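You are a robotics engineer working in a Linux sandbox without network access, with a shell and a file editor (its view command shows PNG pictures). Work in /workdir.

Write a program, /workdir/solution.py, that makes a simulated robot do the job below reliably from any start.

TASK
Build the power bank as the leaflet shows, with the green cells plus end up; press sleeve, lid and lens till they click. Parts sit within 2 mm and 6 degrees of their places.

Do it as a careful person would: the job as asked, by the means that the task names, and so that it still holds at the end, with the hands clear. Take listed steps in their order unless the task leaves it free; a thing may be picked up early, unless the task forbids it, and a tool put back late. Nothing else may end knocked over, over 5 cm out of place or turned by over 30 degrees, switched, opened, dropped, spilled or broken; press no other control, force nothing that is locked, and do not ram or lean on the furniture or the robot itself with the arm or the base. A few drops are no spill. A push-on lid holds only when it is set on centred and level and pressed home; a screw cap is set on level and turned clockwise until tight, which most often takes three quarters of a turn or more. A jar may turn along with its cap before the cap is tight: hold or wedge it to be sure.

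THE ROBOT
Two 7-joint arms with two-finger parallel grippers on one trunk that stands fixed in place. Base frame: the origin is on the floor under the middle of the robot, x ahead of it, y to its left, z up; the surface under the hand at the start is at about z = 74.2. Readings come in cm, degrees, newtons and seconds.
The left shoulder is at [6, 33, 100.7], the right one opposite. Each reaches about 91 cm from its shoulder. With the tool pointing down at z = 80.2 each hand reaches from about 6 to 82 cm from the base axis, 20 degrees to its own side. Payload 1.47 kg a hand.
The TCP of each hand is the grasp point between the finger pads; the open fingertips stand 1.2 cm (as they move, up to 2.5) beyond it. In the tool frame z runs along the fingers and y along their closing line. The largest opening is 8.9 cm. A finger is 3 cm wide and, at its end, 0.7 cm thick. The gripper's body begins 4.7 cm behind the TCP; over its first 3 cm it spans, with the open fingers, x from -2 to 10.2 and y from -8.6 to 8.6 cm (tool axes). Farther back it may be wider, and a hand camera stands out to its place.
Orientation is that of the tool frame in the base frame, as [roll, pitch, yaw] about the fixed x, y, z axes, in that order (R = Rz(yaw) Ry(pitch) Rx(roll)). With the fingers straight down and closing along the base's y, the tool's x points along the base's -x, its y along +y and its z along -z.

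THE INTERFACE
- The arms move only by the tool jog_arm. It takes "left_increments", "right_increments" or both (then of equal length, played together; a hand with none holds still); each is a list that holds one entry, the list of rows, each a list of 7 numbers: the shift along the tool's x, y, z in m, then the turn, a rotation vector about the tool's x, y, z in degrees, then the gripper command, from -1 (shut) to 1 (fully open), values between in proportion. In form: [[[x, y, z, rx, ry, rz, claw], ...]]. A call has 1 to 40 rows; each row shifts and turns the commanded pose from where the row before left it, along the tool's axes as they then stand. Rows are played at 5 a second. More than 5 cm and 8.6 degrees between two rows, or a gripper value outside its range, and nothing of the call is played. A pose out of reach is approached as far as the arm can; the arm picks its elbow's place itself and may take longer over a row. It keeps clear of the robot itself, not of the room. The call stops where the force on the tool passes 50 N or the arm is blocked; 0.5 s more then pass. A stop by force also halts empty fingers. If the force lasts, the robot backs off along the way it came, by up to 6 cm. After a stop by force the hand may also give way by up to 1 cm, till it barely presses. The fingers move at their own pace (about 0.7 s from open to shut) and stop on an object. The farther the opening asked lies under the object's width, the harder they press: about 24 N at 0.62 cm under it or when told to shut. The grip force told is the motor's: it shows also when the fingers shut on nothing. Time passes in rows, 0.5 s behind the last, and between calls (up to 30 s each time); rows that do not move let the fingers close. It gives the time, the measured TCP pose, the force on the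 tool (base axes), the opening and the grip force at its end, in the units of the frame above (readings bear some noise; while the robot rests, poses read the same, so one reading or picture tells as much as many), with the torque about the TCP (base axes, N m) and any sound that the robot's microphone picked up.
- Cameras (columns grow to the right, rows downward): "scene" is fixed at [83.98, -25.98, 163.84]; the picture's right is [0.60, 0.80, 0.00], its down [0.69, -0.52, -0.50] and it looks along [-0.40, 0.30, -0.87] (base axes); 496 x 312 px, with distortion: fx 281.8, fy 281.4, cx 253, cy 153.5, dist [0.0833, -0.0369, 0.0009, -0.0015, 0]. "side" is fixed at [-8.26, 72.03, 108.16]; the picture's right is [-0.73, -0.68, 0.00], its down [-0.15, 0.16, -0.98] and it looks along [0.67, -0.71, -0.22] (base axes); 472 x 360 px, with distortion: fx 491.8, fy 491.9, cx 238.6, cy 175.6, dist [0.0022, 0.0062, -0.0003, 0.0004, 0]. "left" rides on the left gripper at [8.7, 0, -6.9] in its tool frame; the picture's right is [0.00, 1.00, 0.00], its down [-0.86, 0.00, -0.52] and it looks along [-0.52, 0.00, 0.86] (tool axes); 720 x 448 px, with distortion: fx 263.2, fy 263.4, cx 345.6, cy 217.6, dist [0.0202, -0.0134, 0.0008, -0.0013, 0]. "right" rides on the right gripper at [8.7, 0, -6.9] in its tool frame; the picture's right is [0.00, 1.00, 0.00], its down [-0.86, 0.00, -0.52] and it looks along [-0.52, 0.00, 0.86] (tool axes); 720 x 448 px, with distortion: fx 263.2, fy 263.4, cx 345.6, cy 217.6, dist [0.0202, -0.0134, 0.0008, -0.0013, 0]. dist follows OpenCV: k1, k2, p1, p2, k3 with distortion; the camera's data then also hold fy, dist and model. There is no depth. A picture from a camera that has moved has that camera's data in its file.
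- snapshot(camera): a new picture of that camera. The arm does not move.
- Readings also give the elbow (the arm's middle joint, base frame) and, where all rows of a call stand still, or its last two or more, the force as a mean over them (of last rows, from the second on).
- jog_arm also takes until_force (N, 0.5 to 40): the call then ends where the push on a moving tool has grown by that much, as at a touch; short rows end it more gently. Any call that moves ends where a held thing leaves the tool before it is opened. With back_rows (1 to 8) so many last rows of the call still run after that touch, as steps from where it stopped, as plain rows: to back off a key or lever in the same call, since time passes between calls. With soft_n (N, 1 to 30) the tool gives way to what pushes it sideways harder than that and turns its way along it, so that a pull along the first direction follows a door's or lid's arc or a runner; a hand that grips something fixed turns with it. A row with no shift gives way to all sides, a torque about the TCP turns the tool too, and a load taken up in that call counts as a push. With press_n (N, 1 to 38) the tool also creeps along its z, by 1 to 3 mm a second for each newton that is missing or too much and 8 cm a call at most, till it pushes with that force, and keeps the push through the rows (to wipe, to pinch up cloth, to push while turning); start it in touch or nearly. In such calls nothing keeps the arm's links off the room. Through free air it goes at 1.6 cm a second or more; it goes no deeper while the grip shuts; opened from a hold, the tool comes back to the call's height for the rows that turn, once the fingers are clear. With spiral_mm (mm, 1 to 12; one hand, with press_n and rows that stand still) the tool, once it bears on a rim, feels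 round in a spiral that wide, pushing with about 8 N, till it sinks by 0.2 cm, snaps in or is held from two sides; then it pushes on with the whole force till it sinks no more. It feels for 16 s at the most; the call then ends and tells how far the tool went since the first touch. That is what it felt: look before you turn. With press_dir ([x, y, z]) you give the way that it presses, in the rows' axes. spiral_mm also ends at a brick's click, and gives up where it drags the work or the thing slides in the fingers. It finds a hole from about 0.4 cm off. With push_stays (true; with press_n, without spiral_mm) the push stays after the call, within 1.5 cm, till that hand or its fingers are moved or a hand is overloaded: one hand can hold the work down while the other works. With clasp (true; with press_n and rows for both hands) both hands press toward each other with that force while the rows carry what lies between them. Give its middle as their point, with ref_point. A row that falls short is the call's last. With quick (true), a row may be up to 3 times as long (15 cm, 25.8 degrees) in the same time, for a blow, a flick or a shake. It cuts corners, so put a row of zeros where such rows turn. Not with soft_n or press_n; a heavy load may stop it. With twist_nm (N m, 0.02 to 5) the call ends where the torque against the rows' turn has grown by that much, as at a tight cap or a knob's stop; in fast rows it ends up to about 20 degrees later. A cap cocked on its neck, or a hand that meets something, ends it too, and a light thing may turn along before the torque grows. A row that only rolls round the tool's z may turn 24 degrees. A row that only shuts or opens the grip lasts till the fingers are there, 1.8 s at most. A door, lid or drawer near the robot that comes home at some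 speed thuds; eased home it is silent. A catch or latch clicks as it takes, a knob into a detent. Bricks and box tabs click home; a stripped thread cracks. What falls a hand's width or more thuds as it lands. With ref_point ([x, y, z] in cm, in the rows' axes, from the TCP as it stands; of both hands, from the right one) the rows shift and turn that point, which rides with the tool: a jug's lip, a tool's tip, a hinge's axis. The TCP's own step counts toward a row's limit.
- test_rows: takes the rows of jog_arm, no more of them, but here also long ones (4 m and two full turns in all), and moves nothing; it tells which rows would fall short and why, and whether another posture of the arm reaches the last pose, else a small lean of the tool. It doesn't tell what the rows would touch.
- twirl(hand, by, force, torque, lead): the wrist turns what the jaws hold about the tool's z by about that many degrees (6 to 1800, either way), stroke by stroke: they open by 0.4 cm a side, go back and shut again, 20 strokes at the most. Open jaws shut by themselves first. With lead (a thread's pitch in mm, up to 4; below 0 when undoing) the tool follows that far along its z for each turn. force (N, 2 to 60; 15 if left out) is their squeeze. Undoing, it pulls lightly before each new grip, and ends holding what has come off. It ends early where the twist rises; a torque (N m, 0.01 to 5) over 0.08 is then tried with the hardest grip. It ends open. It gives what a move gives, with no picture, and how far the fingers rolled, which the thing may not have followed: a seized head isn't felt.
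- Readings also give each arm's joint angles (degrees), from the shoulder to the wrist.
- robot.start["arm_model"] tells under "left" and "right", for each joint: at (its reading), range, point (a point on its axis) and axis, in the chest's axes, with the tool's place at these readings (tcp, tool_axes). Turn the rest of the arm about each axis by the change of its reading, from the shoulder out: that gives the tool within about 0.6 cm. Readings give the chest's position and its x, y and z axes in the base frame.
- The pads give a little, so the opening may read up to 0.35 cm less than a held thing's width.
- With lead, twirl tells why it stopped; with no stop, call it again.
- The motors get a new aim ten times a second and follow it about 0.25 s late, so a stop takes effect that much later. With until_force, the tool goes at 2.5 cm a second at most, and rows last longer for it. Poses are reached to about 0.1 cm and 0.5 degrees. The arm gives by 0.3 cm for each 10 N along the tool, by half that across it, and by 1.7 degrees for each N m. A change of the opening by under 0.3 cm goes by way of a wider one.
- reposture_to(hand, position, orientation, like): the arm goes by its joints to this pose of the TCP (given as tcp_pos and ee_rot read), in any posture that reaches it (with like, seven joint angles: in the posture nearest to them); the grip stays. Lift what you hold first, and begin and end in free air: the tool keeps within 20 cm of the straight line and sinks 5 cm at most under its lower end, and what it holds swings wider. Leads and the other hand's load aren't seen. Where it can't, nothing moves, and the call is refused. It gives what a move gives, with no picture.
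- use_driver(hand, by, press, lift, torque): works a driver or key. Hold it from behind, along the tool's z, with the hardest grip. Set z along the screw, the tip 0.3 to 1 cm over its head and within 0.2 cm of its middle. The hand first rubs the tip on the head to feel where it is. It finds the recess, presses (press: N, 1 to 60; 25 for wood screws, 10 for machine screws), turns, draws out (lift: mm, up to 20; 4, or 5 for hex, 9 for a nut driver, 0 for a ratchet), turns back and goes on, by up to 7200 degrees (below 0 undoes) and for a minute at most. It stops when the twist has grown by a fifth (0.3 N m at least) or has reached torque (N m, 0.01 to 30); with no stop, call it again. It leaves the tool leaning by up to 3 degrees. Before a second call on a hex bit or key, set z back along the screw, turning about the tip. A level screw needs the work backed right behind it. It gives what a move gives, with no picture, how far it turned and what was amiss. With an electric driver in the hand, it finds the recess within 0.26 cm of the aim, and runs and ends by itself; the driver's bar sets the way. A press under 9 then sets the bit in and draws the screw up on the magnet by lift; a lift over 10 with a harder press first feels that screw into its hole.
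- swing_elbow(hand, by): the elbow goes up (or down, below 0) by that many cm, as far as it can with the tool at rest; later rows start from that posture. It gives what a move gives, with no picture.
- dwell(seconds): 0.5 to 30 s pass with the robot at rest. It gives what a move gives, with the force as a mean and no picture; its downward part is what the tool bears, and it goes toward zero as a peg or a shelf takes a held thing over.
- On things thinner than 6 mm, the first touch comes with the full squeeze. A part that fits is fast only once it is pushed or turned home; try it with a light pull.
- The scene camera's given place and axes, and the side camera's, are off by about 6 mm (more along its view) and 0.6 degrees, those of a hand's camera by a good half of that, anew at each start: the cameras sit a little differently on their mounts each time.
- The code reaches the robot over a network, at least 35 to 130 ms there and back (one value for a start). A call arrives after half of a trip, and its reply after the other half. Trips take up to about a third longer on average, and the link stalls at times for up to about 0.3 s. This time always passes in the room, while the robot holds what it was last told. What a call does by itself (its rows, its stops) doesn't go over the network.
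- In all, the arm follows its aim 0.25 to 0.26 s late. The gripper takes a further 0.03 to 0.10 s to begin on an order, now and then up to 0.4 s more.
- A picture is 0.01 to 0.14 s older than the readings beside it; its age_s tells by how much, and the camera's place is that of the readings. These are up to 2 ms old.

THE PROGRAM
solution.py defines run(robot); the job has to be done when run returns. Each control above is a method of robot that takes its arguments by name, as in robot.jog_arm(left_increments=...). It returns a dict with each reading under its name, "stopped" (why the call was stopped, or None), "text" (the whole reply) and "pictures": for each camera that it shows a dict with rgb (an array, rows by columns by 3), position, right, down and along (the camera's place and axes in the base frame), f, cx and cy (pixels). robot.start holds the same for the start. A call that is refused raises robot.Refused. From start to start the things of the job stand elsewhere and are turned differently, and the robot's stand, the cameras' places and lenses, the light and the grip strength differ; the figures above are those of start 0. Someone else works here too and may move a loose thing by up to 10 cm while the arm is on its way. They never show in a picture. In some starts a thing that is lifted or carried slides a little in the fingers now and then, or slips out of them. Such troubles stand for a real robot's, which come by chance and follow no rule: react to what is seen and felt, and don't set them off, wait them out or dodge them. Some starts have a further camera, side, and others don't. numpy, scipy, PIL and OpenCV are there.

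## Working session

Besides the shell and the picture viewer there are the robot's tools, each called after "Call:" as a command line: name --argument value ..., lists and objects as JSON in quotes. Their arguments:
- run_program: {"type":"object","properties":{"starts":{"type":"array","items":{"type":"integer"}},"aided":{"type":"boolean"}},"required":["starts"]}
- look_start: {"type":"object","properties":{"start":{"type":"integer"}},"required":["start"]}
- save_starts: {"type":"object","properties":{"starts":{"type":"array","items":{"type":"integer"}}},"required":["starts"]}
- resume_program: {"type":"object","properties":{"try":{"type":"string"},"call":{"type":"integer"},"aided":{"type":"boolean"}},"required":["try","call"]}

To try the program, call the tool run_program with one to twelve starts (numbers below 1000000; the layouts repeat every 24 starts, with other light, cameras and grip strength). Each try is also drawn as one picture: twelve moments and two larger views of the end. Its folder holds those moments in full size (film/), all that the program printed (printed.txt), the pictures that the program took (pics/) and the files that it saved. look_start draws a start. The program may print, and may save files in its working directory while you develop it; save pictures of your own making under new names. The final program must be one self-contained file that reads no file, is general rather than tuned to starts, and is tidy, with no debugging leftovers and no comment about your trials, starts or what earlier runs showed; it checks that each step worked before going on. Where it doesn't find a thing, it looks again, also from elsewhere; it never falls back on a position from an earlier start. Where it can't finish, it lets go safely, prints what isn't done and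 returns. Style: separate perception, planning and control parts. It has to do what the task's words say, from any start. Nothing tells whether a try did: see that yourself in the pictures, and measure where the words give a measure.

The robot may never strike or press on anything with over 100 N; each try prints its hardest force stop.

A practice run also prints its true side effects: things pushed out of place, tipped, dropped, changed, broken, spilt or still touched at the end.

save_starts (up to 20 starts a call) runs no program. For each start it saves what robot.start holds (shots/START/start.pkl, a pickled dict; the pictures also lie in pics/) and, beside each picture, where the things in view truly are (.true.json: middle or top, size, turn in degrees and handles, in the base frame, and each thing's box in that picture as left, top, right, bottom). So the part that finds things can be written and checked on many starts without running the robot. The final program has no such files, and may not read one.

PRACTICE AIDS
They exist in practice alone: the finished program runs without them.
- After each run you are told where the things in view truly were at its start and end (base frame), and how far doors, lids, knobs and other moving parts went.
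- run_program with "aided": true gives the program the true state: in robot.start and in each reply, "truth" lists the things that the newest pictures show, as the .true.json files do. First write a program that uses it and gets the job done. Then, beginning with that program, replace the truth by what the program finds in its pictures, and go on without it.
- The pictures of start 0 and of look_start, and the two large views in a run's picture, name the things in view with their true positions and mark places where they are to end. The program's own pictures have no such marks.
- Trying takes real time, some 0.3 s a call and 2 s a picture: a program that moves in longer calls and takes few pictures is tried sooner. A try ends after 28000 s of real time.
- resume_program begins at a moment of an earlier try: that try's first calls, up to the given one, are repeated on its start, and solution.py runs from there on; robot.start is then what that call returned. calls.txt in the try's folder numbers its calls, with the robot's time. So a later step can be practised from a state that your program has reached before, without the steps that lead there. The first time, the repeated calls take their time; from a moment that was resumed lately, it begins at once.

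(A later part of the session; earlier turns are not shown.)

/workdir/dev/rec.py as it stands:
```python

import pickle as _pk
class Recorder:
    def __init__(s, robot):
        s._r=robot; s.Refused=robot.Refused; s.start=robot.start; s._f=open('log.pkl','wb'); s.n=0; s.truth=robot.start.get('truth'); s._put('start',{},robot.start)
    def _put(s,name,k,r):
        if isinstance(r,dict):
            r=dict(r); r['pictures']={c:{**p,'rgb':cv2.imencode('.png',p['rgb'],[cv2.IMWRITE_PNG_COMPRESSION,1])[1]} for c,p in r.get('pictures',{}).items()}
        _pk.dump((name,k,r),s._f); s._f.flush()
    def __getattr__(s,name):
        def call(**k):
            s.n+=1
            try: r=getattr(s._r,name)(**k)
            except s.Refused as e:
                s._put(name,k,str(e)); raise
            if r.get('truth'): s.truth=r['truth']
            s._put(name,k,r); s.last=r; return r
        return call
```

```bash
cd /workdir && ls -la . src dev && wc -l src/*.py && cat build.sh && cat src/a_base.py src/b_hand.py src/c_shapes.py
```

```text
.:
total 152
drwxr-xr-x  8 agent agent   4096 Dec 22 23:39 .
drwxr-xr-x 22 root  root    4096 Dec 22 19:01 ..
-rwxr-xr-x  1 agent agent    311 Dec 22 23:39 build.sh
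drwxr-xr-x  2 agent agent   4096 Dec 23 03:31 dev
drwxr-xr-x  2 agent agent   4096 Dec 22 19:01 pics
drwxr-xr-x 78 agent agent   4096 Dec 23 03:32 runs
drwxr-xr-x 26 agent agent   4096 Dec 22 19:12 shots
-rw-r--r--  1 agent agent 114917 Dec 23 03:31 solution.py
drwxr-xr-x  2 agent agent   4096 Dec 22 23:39 src
drwxr-xr-x  3 agent agent   4096 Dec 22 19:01 start0

dev:
total 27092
drwxr-xr-x 2 agent agent    4096 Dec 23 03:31 .
drwxr-xr-x 8 agent agent    4096 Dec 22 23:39 ..
-rw-r--r-- 1 agent agent    3220 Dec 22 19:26 ba.py
-rw-r--r-- 1 agent agent    1890 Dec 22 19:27 ba2.py
-rw-r--r-- 1 agent agent   42620 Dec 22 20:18 cal.pkl
-rw-r--r-- 1 agent agent    2011 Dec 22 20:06 collect.py
-rw-r--r-- 1 agent agent 8259458 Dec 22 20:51 cols.pkl
-rw-r--r-- 1 agent agent     452 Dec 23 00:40 ed.py
-rw-r--r-- 1 agent agent    2771 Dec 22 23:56 env.py
-rw-r--r-- 1 agent agent     677 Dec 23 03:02 final.py
-rw-r--r-- 1 agent agent    1459 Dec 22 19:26 geo.py
-rw-r--r-- 1 agent agent     884 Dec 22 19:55 gmeas.py
-rw-r--r-- 1 agent agent     409 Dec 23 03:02 heard.py
-rw-r--r-- 1 agent agent    1048 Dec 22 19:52 kin0.py
-rw-r--r-- 1 agent agent    2824 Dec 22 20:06 kin1.py
-rw-r--r-- 1 agent agent  125155 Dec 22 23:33 laya.png
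-rw-r--r-- 1 agent agent  124855 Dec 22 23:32 layb.png
-rw-r--r-- 1 agent agent    2054 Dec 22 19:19 lib0.py
-rw-r--r-- 1 agent agent    3806 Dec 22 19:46 lib1.py
-rw-r--r-- 1 agent agent    1278 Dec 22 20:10 logs.py
-rw-r--r-- 1 agent agent  314638 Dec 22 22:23 m.png
-rw-r--r-- 1 agent agent 2119073 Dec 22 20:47 m2.png
-rw-r--r-- 1 agent agent 2367264 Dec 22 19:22 m3.png
-rw-r--r-- 1 agent agent     442 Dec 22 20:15 mkcal.py
-rw-r--r-- 1 agent agent     302 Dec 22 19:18 mont.py
-rw-r--r-- 1 agent agent    1284 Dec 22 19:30 orth.py
-rwxr-xr-x 1 agent agent     218 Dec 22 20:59 par.sh
-rw-r--r-- 1 agent agent     807 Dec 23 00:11 rec.py
-rw-r--r-- 1 agent agent     813 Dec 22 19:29 rep.py
-rw-r--r-- 1 agent agent 6501298 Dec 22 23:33 scenea.pkl
-rw-r--r-- 1 agent agent 6491794 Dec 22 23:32 sceneb.pkl
-rw-r--r-- 1 agent agent     452 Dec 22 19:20 show.py
-rw-r--r-- 1 agent agent     678 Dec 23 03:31 slips.py
-rwxr-xr-x 1 agent agent     174 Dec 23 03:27 sum.sh
-rw-r--r-- 1 agent agent     529 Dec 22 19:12 summ.py
-rw-r--r-- 1 agent agent   31730 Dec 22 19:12 summ.txt
-rwxr-xr-x 1 agent agent     116 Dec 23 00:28 t.sh
-rw-r--r-- 1 agent agent    1437 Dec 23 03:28 t1.py
-rw-r--r-- 1 agent agent    1775 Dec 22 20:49 t_avg.py
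-rw-r--r-- 1 agent agent    1327 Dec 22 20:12 t_cal.py
-rw-r--r-- 1 agent agent    1047 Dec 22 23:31 t_clut.py
-rw-r--r-- 1 agent agent    1856 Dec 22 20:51 t_col.py
-rw-r--r-- 1 agent agent    1117 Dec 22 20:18 t_crop.py
-rw-r--r-- 1 agent agent     712 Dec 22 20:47 t_crop2.py
-rw-r--r-- 1 agent agent    1576 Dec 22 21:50 t_dim.py
-rw-r--r-- 1 agent agent     880 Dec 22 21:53 t_dim2.py
-rw-r--r-- 1 agent agent    1057 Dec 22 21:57 t_find.py
-rw-r--r-- 1 agent agent    1348 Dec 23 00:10 t_hand.py
-rw-r--r-- 1 agent agent     764 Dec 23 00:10 t_hand2.py
-rw-r--r-- 1 agent agent     985 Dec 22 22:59 t_hole.py
-rw-r--r-- 1 agent agent    1273 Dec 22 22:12 t_lay.py
-rw-r--r-- 1 agent agent     775 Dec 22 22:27 t_leaf.py
-rw-r--r-- 1 agent agent    1691 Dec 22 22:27 t_leaf2.py
-rw-r--r-- 1 agent agent     256 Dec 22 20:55 t_m.py
-rw-r--r-- 1 agent agent     442 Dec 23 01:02 t_mem.py
-rw-r--r-- 1 agent agent     625 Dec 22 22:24 t_odd.py
-rw-r--r-- 1 agent agent    1753 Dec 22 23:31 t_plan.py
-rw-r--r-- 1 agent agent     458 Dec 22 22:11 t_pol.py
-rw-r--r-- 1 agent agent    1701 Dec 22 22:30 t_scene.py
-rw-r--r-- 1 agent agent     619 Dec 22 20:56 t_seed.py
-rw-r--r-- 1 agent agent     946 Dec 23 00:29 t_slide.py
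-rw-r--r-- 1 agent agent     603 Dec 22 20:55 t_vol.py
-rw-r--r-- 1 agent agent     344 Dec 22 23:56 t_x.py
-rw-r--r-- 1 agent agent    3935 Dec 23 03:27 trace.py
-rw-r--r-- 1 agent agent   68096 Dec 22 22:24 truth.pkl
-rw-r--r-- 1 agent agent     828 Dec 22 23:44 txt.py
-rw-r--r-- 1 agent agent     922 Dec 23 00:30 v.py
-rw-r--r-- 1 agent agent 1035008 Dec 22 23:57 x.png
-rw-r--r-- 1 agent agent    1294 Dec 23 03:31 x_flip.py
-rw-r--r-- 1 agent agent    1155 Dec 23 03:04 x_press.py
-rw-r--r-- 1 agent agent    1617 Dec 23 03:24 x_press2.py

src:
total 136
drwxr-xr-x 2 agent agent  4096 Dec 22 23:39 .
drwxr-xr-x 8 agent agent  4096 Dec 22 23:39 ..
-rw-r--r-- 1 agent agent  3514 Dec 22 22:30 a_base.py
-rw-r--r-- 1 agent agent  2218 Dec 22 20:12 b_hand.py
-rw-r--r-- 1 agent agent 13915 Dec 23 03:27 c_shapes.py
-rw-r--r-- 1 agent agent 13233 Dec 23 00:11 d_view.py
-rw-r--r-- 1 agent agent 11874 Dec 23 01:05 e_fit.py
-rw-r--r-- 1 agent agent  8846 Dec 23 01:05 f_find.py
-rw-r--r-- 1 agent agent 10291 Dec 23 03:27 g_scene.py
-rw-r--r-- 1 agent agent 22011 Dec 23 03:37 h_plan.py
-rw-r--r-- 1 agent agent  5905 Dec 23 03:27 i_control.py
-rw-r--r-- 1 agent agent 17669 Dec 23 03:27 j_task.py
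   118 src/a_base.py
    47 src/b_hand.py
   261 src/c_shapes.py
   252 src/d_view.py
   216 src/e_fit.py
   184 src/f_find.py
   204 src/g_scene.py
   425 src/h_plan.py
   142 src/i_control.py
   390 src/j_task.py
  2239 total
#!/bin/bash
# ./build.sh        -> final solution.py ;  ./build.sh dev [extra.py] -> with recorder and trace
cd /workdir; cat src/[a-z]_*.py > solution.py
if [ "$1" = dev ]; then cat dev/rec.py dev/trace.py $2 >> solution.py; fi
python -c "import ast;ast.parse(open('solution.py').read())" && wc -l solution.py
"""Builds the power bank of the leaflet: foot, six green cells, cap, board, sleeve, lid, lens.

The file has five parts: geometry, the shapes of the things, perception, planning and control.
Lengths are in cm and angles in degrees. A pose is a 4 x 4 matrix, in the base frame unless
its name says otherwise. A part's own frame lies in the middle of its underside, with x along
its long side and its front towards -y.
"""
import copy
import functools
import itertools
from dataclasses import dataclass, field, replace

import cv2
import numpy as np
from scipy import ndimage
from scipy.spatial import ConvexHull
from scipy.spatial.transform import Rotation

# ======================================================================================
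# Geometry
# ======================================================================================

GROUND = 74.2
BARE_TABLE = GROUND - 0.2
X, Y, Z = np.eye(3)


def shift(x=0.0, y=0.0, z=0.0):
    pose = np.eye(4)
    pose[:3, 3] = x, y, z
    return pose


def turn(axis, degrees):
    pose = np.eye(4)
    pose[:3, :3] = Rotation.from_rotvec(np.multiply(axis, degrees), degrees=True).as_matrix()
    return pose


def motion(steps):
    """The poses for rows of three shifts and a rotation vector in degrees."""
    steps = np.asarray(steps, float)
    poses = np.zeros(steps.shape[:-1] + (4, 4))
    poses[..., :3, :3] = Rotation.from_rotvec(steps[..., 3:], degrees=True).as_matrix()
    poses[..., :3, 3] = steps[..., :3]
    poses[..., 3, 3] = 1
    return poses


def step_of(pose):
    """The inverse of motion() for one pose."""
    return np.r_[pose[:3, 3], Rotation.from_matrix(pose[:3, :3]).as_rotvec(degrees=True)]


def inverse(pose):
    return np.linalg.inv(pose)


def place(pose, points):
    """Points of the pose's frame in the outer frame; many poses give many sets of points."""
    return np.asarray(points) @ np.swapaxes(pose[..., :3, :3], -1, -2) + \
        (pose[..., None, :3, 3] if pose.ndim > 2 else pose[:3, 3])


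def unit(vectors):
    vectors = np.asarray(vectors, float)
    return vectors / np.maximum(np.linalg.norm(vectors, axis=-1, keepdims=True), 1e-9)


def wrap(degrees):
    return (degrees + 180) % 360 - 180


def yaw_of(pose):
    return np.degrees(np.arctan2(pose[1, 0], pose[0, 0]))


def tilt_of(pose):
    return np.degrees(np.arccos(np.clip(pose[2, 2], -1, 1)))


def apart(a, b):
    """The distance of two poses as seen from above."""
    return float(np.linalg.norm(a[:2, 3] - b[:2, 3]))


def angle_between(a, b):
    return float(np.linalg.norm(step_of(inverse(a) @ b)[3:]))


def untwisted(pose, like):
    """The pose turned about its own z, to come as near as it can to another."""
    seen = like[:3, :3].T @ pose[:3, :3]
    return pose @ turn(Z, np.degrees(np.arctan2(seen[0, 1] - seen[1, 0], seen[0, 0] + seen[1, 1])))


def upon(face):
    """The turn that takes z into another direction."""
    axis = np.cross(Z, face)
    return turn(unit(axis) if axis.any() else X, np.degrees(np.arccos(np.clip(face[2], -1, 1))))


def standing(x, y, z, yaw=0.0):
    return shift(x, y, z) @ turn(Z, yaw)


def pointing_down(x, y, z, yaw, pitch=0.0, roll=0.0):
    """A tool pose. At yaw 0 the camera is on the robot's side; pitch lowers the camera."""
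    return standing(x, y, z, yaw) @ turn(Y, -pitch) @ turn(X, roll) @ np.diag([-1.0, 1, -1, 1])


def grid(*axes):
    return np.stack(np.meshgrid(*axes, indexing="ij"), -1)


def ramp(values, zero, one):
    return np.clip((values - zero) / (one - zero), 0, 1)


# ======================================================================================
# Shapes
# ======================================================================================

WIDE = 8.9
PAD = 1.5


def fingertip(opening):
    """How far the fingertips stand beyond the TCP: they swing on links as they open."""
    return np.sqrt(5.5 ** 2 - (opening / 2 - 0.885) ** 2) - 3.0


def block(near, far, spacing):
    """Points on the skin of a solid between two rectangles (x0, x1, y0, y1, z)."""
    near, far = np.array(near, float), np.array(far, float)
    spans = [max(r[1] - r[0] for r in (near, far)), max(r[3] - r[2] for r in (near, far)),
             np.abs(far - near).max()]
    shares = grid(*(np.linspace(0, 1, int(np.ceil(span / spacing)) + 1) for span in spans))
    shares = shares[((shares == 0) | (shares == 1)).any(-1)]
    r = near + shares[:, 2:] * (far - near)
    return np.c_[r[:, 0] + shares[:, 0] * (r[:, 1] - r[:, 0]),
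                 r[:, 2] + shares[:, 1] * (r[:, 3] - r[:, 2]), r[:, 4]]


def finger_pieces(opening):
    """Both fingers with their links, as convex clouds of points in the tool frame."""
    y, tip = opening / 2, fingertip(opening)
    out, back = 5.5 + 0.37 * opening, -3.6 - 0.33 * opening
    one = [block((-PAD, PAD, y, y + 0.7, tip), (-PAD, PAD, y, y + 0.8, tip - 4.6), 0.5),
           block((-0.9, 0.9, y + 0.7, y + 1.4, tip - 0.9),
                 (-0.9, 0.9, y + 0.7, y + 1.4, tip - 4.6), 0.7),
           block((-1.45, 1.45, y + 0.2, y + 1.7, tip - 4.0),
                 (-1.45, 1.45, min(y, 3.0), out, back), 0.9),
           block((-0.8, 0.8, 4.0, out, back), (-0.8, 0.8, 4.0, 5.5, back - 3), 1.0)]
    return one + [piece * [1, -1, 1] for piece in one]


PALM = block((-2.0, 2.6, -4.6, 4.6, -4.4), (-2.3, 3.1, -5.4, 5.4, -6.0), 1.0)
HAND_BACK = np.vstack([
    block((-2.3, 3.1, -5.4, 5.4, -6.0), (-3.8, 3.9, -4.8, 4.8, -17.0), 1.3),
    block((-5.7, -3.2, -1.8, 1.8, -7.7), (-5.7, -3.2, -1.8, 1.8, -12.5), 1.0),
    block((7.4, 11.2, -1.6, 1.6, -6.0), (7.4, 11.2, -1.6, 1.6, -10.0), 1.0),
    block((7.0, 8.5, -0.6, 0.6, -8.2), (3.5, 4.5, -0.6, 0.6, -11.5), 1.0),
    block((-5.0, 5.0, -5.0, 5.0, -17.0), (-9.0, 9.0, -9.0, 9.0, -27.0), 2.5)])

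# Colours of faces that look up, in a picture that is scaled to give the mat its own colour.
PALETTE = {"mat": (70, 115, 90), "white": (200, 200, 190), "metal": (160, 160, 160),
           "grey": (60, 60, 60), "black": (15, 15, 15), "green": (85, 185, 90),
           "pcb": (42, 100, 58), "yellow": (200, 140, 35), "orange": (185, 90, 40),
           "blue": (40, 65, 125)}
COLOURS = list(PALETTE)


@dataclass(frozen=True)
class Prism:
    """An upright solid with rounded corners, or a hollow; `on` is the colour around it."""
    x: float
    y: float
    half_x: float
    half_y: float
    corner: float
    bottom: float
    top: float
    colour: str
    on: str = "mat"
    hollow: bool = False

    def moved(self, x, y, z):
        return replace(self, x=self.x + x, y=self.y + y, bottom=self.bottom + z, top=self.top + z)

    def covers(self, x, y):
        dx = np.maximum(np.abs(x - self.x) - self.half_x + self.corner, 0)
        dy = np.maximum(np.abs(y - self.y) - self.half_y + self.corner, 0)
        return dx * dx + dy * dy <= self.corner ** 2

    def centre_of_corner(self, outward):
        core = np.array([self.half_x, self.half_y]) - self.corner
        return np.array([self.x, self.y]) + np.sign(outward) * core

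    def outline(self, spacing=0.22):
        """Points round the prism as seen from above, and their outward directions."""
        count = 4 * int(np.pi * self.corner / 2 / spacing + 0.45)
        angles = (np.arange(count) + 0.5) * 2 * np.pi / max(count, 1)
        outward = np.c_[np.cos(angles), np.sin(angles)]
        points = [self.centre_of_corner(outward) + self.corner * outward]
        normals = [outward]
        half = np.array([self.half_x, self.half_y])
        for axis, sign in itertools.product((0, 1), (1, -1)):
            straight = half[1 - axis] - self.corner
            along = np.linspace(-straight, straight, int(2 * straight / spacing) + 2)[1:-1]
            normal = sign * np.eye(2)[axis]
            points.append([self.x, self.y] + normal * half + np.outer(along, np.eye(2)[1 - axis]))
            normals.append(np.tile(normal, (len(along), 1)))
        return np.vstack(points), np.vstack(normals)


def disc(x, y, radius, bottom, top, colour, on="mat", hollow=False):
    return Prism(x, y, radius, radius, radius, bottom, top, colour, on, hollow)


UPRIGHT, ON_SIDE, ON_END, OVERTURNED = np.eye(4), turn(X, 90), turn(Y, 90), turn(X, 180)


class Shape:
    """What a part looks like from any side, and the room it takes.

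    `mark` is the place of a triangle on its front; `rests` are the attitudes and the heights
    over the mat in which it is looked for.
    """

    CELL = 0.05

    def __init__(self, name, prisms, mark=None, rests=((UPRIGHT, 0),)):
        self.name, self.prisms, self.mark, self.rests = name, prisms, mark, rests
        self.colour = COLOURS.index(prisms[0].colour)
        self.round = all(p.x == p.y == 0 and p.corner == p.half_x for p in prisms)
        self.twofold = abs(sum(p.y for p in prisms)) < 0.01
        self.half = np.max([(abs(p.x) + p.half_x, abs(p.y) + p.half_y) for p in prisms], 0)
        self.height = max(p.top for p in prisms)
        self.middle = Z * self.height / 2
        self.radius = np.linalg.norm([*self.half, self.height / 2])
        self.origin = -np.r_[self.half, 0] - 3.5 * self.CELL
        x, y, z = (np.arange(low, high + 0.2, self.CELL)
                   for low, high in zip(self.origin, [*self.half, self.height]))
        self.voxels = np.zeros((len(x), len(y), len(z)), np.uint8)
        for p in prisms:
            layers = self.voxels[:, :, slice(*np.searchsorted(z, [p.bottom, p.top + p.hollow / 10]))]
            layers[p.covers(x[:, None], y)] = 0 if p.hollow else COLOURS.index(p.colour) + 1
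        solid = self.voxels > 0
        where = np.argwhere(solid & ~ndimage.binary_erosion(solid))
        where = where[where.sum(1) % 3 == 0]
        self.skin = self.origin + where * self.CELL
        self.skin_colours = self.voxels[tuple(where.T)] - 1
        self.cloud = self.skin[np.unique(where // 5, axis=0, return_index=True)[1]]
        self.hull = self.skin[ConvexHull(self.skin).vertices]
        self.templates = {}

    def contains(self, points):
        index = np.rint((points - self.origin) / self.CELL).astype(int)
        index = np.clip(index, 0, np.array(self.voxels.shape) - 1)
        return self.voxels[index[..., 0], index[..., 1], index[..., 2]] > 0

    def resting(self, attitude, lift=0.0):
        """The pose in which it lies on the mat in that attitude, its middle over the origin."""
        turned = attitude @ shift(*-self.middle)
        return shift(z=GROUND + lift - place(turned, self.hull)[:, 2].min()) @ turned

    def face_up(self, pose):
        """The direction, in its own frame, that is upward in the rest nearest to a pose."""
        up = pose[2, :3]
        if self.round and abs(up[2]) < 0.7:
            return unit(up * [1, 1, 0])
        return np.where(np.arange(3) == np.abs(up).argmax(), np.sign(up), 0)

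    def template(self, towards):
        """Points seen from a direction, and their colours (-1 for those beside the part)."""
        towards = tuple(np.rint(4 * unit(towards)).astype(int))
        if towards not in self.templates:
            ahead = unit(towards)
            right = unit(np.cross(ahead, [0.31, 0.17, 0.05]))
            cell = 0.15
            size = int(2 * self.radius / cell) + 12
            order = np.argsort(self.skin @ ahead)
            basis = np.array([right, np.cross(ahead, right)])
            at = np.rint((self.skin[order] - self.middle) @ basis.T / cell).astype(int) + size // 2
            nearest = np.full((size, size), -1)
            nearest[at[:, 0], at[:, 1]] = order
            gap, source = ndimage.distance_transform_edt(nearest < 0, return_indices=True)
            offset = np.moveaxis(np.indices((size, size)) - source, 0, -1) * cell
            chosen = nearest[source[0], source[1]]
            points = self.skin[chosen] + offset @ basis
            colours = np.where(gap == 0, self.skin_colours[chosen].astype(int), -1)
            inner = ndimage.binary_erosion(nearest >= 0)
            rim = inner & ~ndimage.binary_erosion(inner, iterations=3)
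            groups = [((gap > 0.9) & (gap < 3), -1)]
            groups += [(zone & (colours == colour), colour) for colour in range(len(COLOURS))
                       for zone in (rim, inner & ~rim)]
            rows = []
            for group, colour in groups:
                if group.sum() > 3:
                    count = int(min(group.sum(), 2.6 * np.sqrt(group.sum())))
                    rows.append(np.c_[np.random.default_rng(0).permutation(points[group])[:count],
                                      np.full(count, colour)])
            rows = np.vstack(rows)
            self.templates[towards] = rows[:, :3], rows[:, 3].astype(int)
        return self.templates[towards]

    def probes(self, rest):
        """Points that show from above and aslant in a rest, by their colour; and a ring round."""
        ways = [Z, 1.3 * Z + X, 1.3 * Z - X, 1.3 * Z + Y, 1.3 * Z - Y]
        templates = [self.template(way @ rest[:3, :3]) for way in ways]
        points, colours = (np.concatenate(column) for column in zip(*templates))
        random = np.random.default_rng(0)
        groups = {colour: random.permutation(points[colours == colour])[
            :int(2.5 * np.sqrt((colours == colour).sum()))] for colour in set(colours) - {-1}}
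        ring = templates[0][0][templates[0][1] < 0]
        nearest = self.cloud[np.linalg.norm(ring[:, None] - self.cloud, axis=-1).argmin(1)]
        away = (ring - nearest) @ rest[:3, :3].T * [1, 1, 0]
        return groups, ring + 0.5 * unit(away) @ rest[:3, :3]

    def edges(self, eye):
        """The edges that show from a place.

        Returns points, tangents, outward directions, the normals of the faces within, the
        prisms' numbers, and whether the prism's own wall shows beyond the edge.
        """
        rows = []
        for number, p in enumerate(self.prisms):
            if p.colour == p.on:
                continue
            flat, normal = p.outline()
            outward = np.c_[normal, 0 * normal[:, 0]]
            tall = p.top - p.bottom > 0.3 and not p.hollow
            front = (((eye[:2] - flat) * normal).sum(1) > 0) & tall
            for level, up in ((p.top, Z), (p.bottom, -Z))[:1 + tall]:
                points = np.c_[flat, np.full(len(flat), level)]
                face, axial = (eye - points[0]) @ up > 0, np.tile(up, (len(flat), 1))
                wall = (unit(eye - points) * outward).sum(1) * (p.top - p.bottom) > 0.2
                probes = points + 0.08 * (outward * (-1 if p.hollow else 1) + (up if face else Z))
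                rows.append(np.c_[points, np.cross(Z, outward), outward if face else axial,
                                  axial if face else outward, probes, np.full(len(flat), number),
                                  front & face][~front | wall & (p.half_x > 1) if face else front])
            to_eye = eye[:2] - [p.x, p.y]
            if p.top - p.bottom > 1.2 and not p.hollow and np.linalg.norm(to_eye) > 2 * p.half_x:
                levels = np.arange(p.bottom + 0.3, p.top - 0.2, 0.25)
                for sign in (1, -1):
                    centre = p.centre_of_corner(sign * np.array([-to_eye[1], to_eye[0]]))
                    line = eye[:2] - centre
                    angle = np.arctan2(line[1], line[0]) + \
                        sign * np.arccos(p.corner / np.linalg.norm(line))
                    out = np.array([np.cos(angle), np.sin(angle), 0])
                    rows += [[np.r_[point, Z, out, out, point + 0.08 * out, number, 0]]
                             for point in np.r_[centre, 0] + p.corner * out + np.outer(levels, Z)]
        rows = np.vstack(rows)
        probes = rows[:, 12:15]
        march = probes + unit(eye - probes) * np.arange(0, 2 * self.radius, 0.1)[:, None, None]
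        rows = rows[~self.contains(march).any(0)]
        return *np.split(rows[:, :12], 4, axis=1), rows[:, 15].astype(int), rows[:, 16] > 0


HOLES = [(x, y) for y in (1.1, -1.1) for x in (-2.2, 0.0, 2.2)]
FOOT = Shape("foot", [Prism(0, 0, 3.5, 2.4, 0.45, 0, 3.6, "black"),
                      Prism(0, 0, 3.8, 2.7, 0.7, 0.1, 0.75, "black"),
                      Prism(0, 0, 3.45, 2.35, 0.45, 3.5, 3.6, "grey", "grey")]
             + [disc(x, y, 0.96, 0.75, 3.55, "black", "grey", True) for x, y in HOLES]
             + [disc(x, y, 0.49, 0.7, 0.85, "metal", "black") for x, y in HOLES],
             mark=(0, -2.4, 1.9))
CELL = Shape("green cell", [disc(0, 0, 0.9, 0, 6.4, "green"),
                            disc(0, 0, 0.66, 6.33, 6.44, "white", "green")],
             rests=[(UPRIGHT, 0), (ON_END, -0.1), (turn(Y, 62), -0.1)])
CELL_PACK = Shape("cells", [prism.moved(x, y, 0) for x, y in HOLES for prism in CELL.prisms])
CAP = Shape("cap", [Prism(0, 0, 3.5, 2.4, 0.45, 0, 1.08, "yellow"),
                    Prism(0, 0, 3.15, 2.15, 0.1, 1.08, 1.35, "yellow", "yellow"),
                    Prism(0, 0, 3.0, 2.0, 0.1, 1.08, 1.35, "yellow", "yellow", True)]
            + [Prism(0, y, 2.6, 0.35, 0.03, 1.0, 1.1, "metal", "yellow") for y in (-1.1, 1.1)])
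BOARD = Shape("board", [Prism(0, 0, 2.93, 1.93, 0.2, 0, 0.1, "pcb"),
                        disc(0, 0.8, 0.52, 0.1, 0.27, "white", "pcb"),
                        disc(0, 0.8, 0.22, 0.2, 0.29, "yellow", "white"),
                        Prism(-2.0, 0.89, 0.63, 0.63, 0.2, 0.1, 0.61, "grey", "pcb"),
                        disc(2.1, 0.9, 0.37, 0.1, 0.88, "blue", "pcb")]
              + [Prism(x, -1.03, 0.71, 0.37, 0.05, bottom, top, colour, "pcb")
                 for x in (-1.6, 1.6)
                 for bottom, top, colour in ((0.1, 1.2, "pcb"), (1.2, 1.29, "metal"))],
              rests=[(UPRIGHT, 0), (UPRIGHT, 0.6), (UPRIGHT, 1.2)])
SLEEVE = Shape("sleeve", [Prism(0, 0, 3.8, 2.7, 0.7, 0, 7.7, "blue"),
                          Prism(0, 0, 3.54, 2.44, 0.5, 0, 7.7, "black", "blue", True)],
               mark=(0, -2.7, 1.2), rests=[(UPRIGHT, 0), (ON_SIDE, 0), (ON_END, 0)])
LID = Shape("lid", [Prism(0, 0, 3.82, 2.72, 0.72, 0.3, 1.0, "white"),
                    Prism(0, 0, 3.5, 2.4, 0.45, 0, 0.3, "white", "white"),
                    disc(0, 0.8, 0.9, 0, 1.0, "black", "white", True)]
            + [Prism(x, -1.0, 0.71, 0.36, 0.03, 0, 1.0, "black", "white", True)
               for x in (-1.6, 1.6)])
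LENS = Shape("lens", [disc(0, 0, 1.2, 0.6, 1.43, "orange"), disc(0, 0, 0.88, 0, 0.6, "orange"),
                      disc(0, 0, 0.93, 1.35, 1.44, "metal", "orange")])

RACK_HOLES = [(x, y) for x in (-7.2, -2.4, 2.4, 7.2) for y in (-2.4, 2.4)]
RACK = Shape("rack", [Prism(0, 0, 9.5, 4.6, 0.1, 0, 2.3, "white")]
             + [disc(x, y, 0.98, 0.5, 2.3, "grey", "white", True) for x, y in RACK_HOLES])
LEAFLET_WIDTH, LEAFLET_HEIGHT, LEAFLET_LEAN = 42.0, 27.0, 66.0


@dataclass(frozen=True)
class Step:
    """One part's place in the foot's frame, and how it gets there.

    At `entry` over its seat it begins to fit into or round the others. It is let go `drop` over
    its seat, or else pressed down with `force`. A part that the fingers hold off its middle
    would tip on a rim, so only those with `feel` are pushed about to find their way in.
    `catches` is the number of catches that hold once the part is home.
    """
    shape: Shape
    seat: tuple
    entry: float
    force: float = 5.0
    drop: float = 0.0
    catches: int = 0
    feel: bool = True


STEPS = [Step(FOOT, (0, 0, 0), 0),
         *(Step(CELL, (x, y, 0.75), 2.85, drop=1.6) for x, y in HOLES),
         Step(CAP, (0, 0, 6.5), 0.75),
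         Step(BOARD, (0, 0, 7.6), 0.3, feel=False),
         Step(SLEEVE, (0, 0, 0.8), 7.05, force=20, catches=1),
         Step(LID, (0, 0, 8.2), 0.7, force=24, catches=2),
         Step(LENS, (0, 0.8, 8.6), 0.6, force=20, catches=3)]
```

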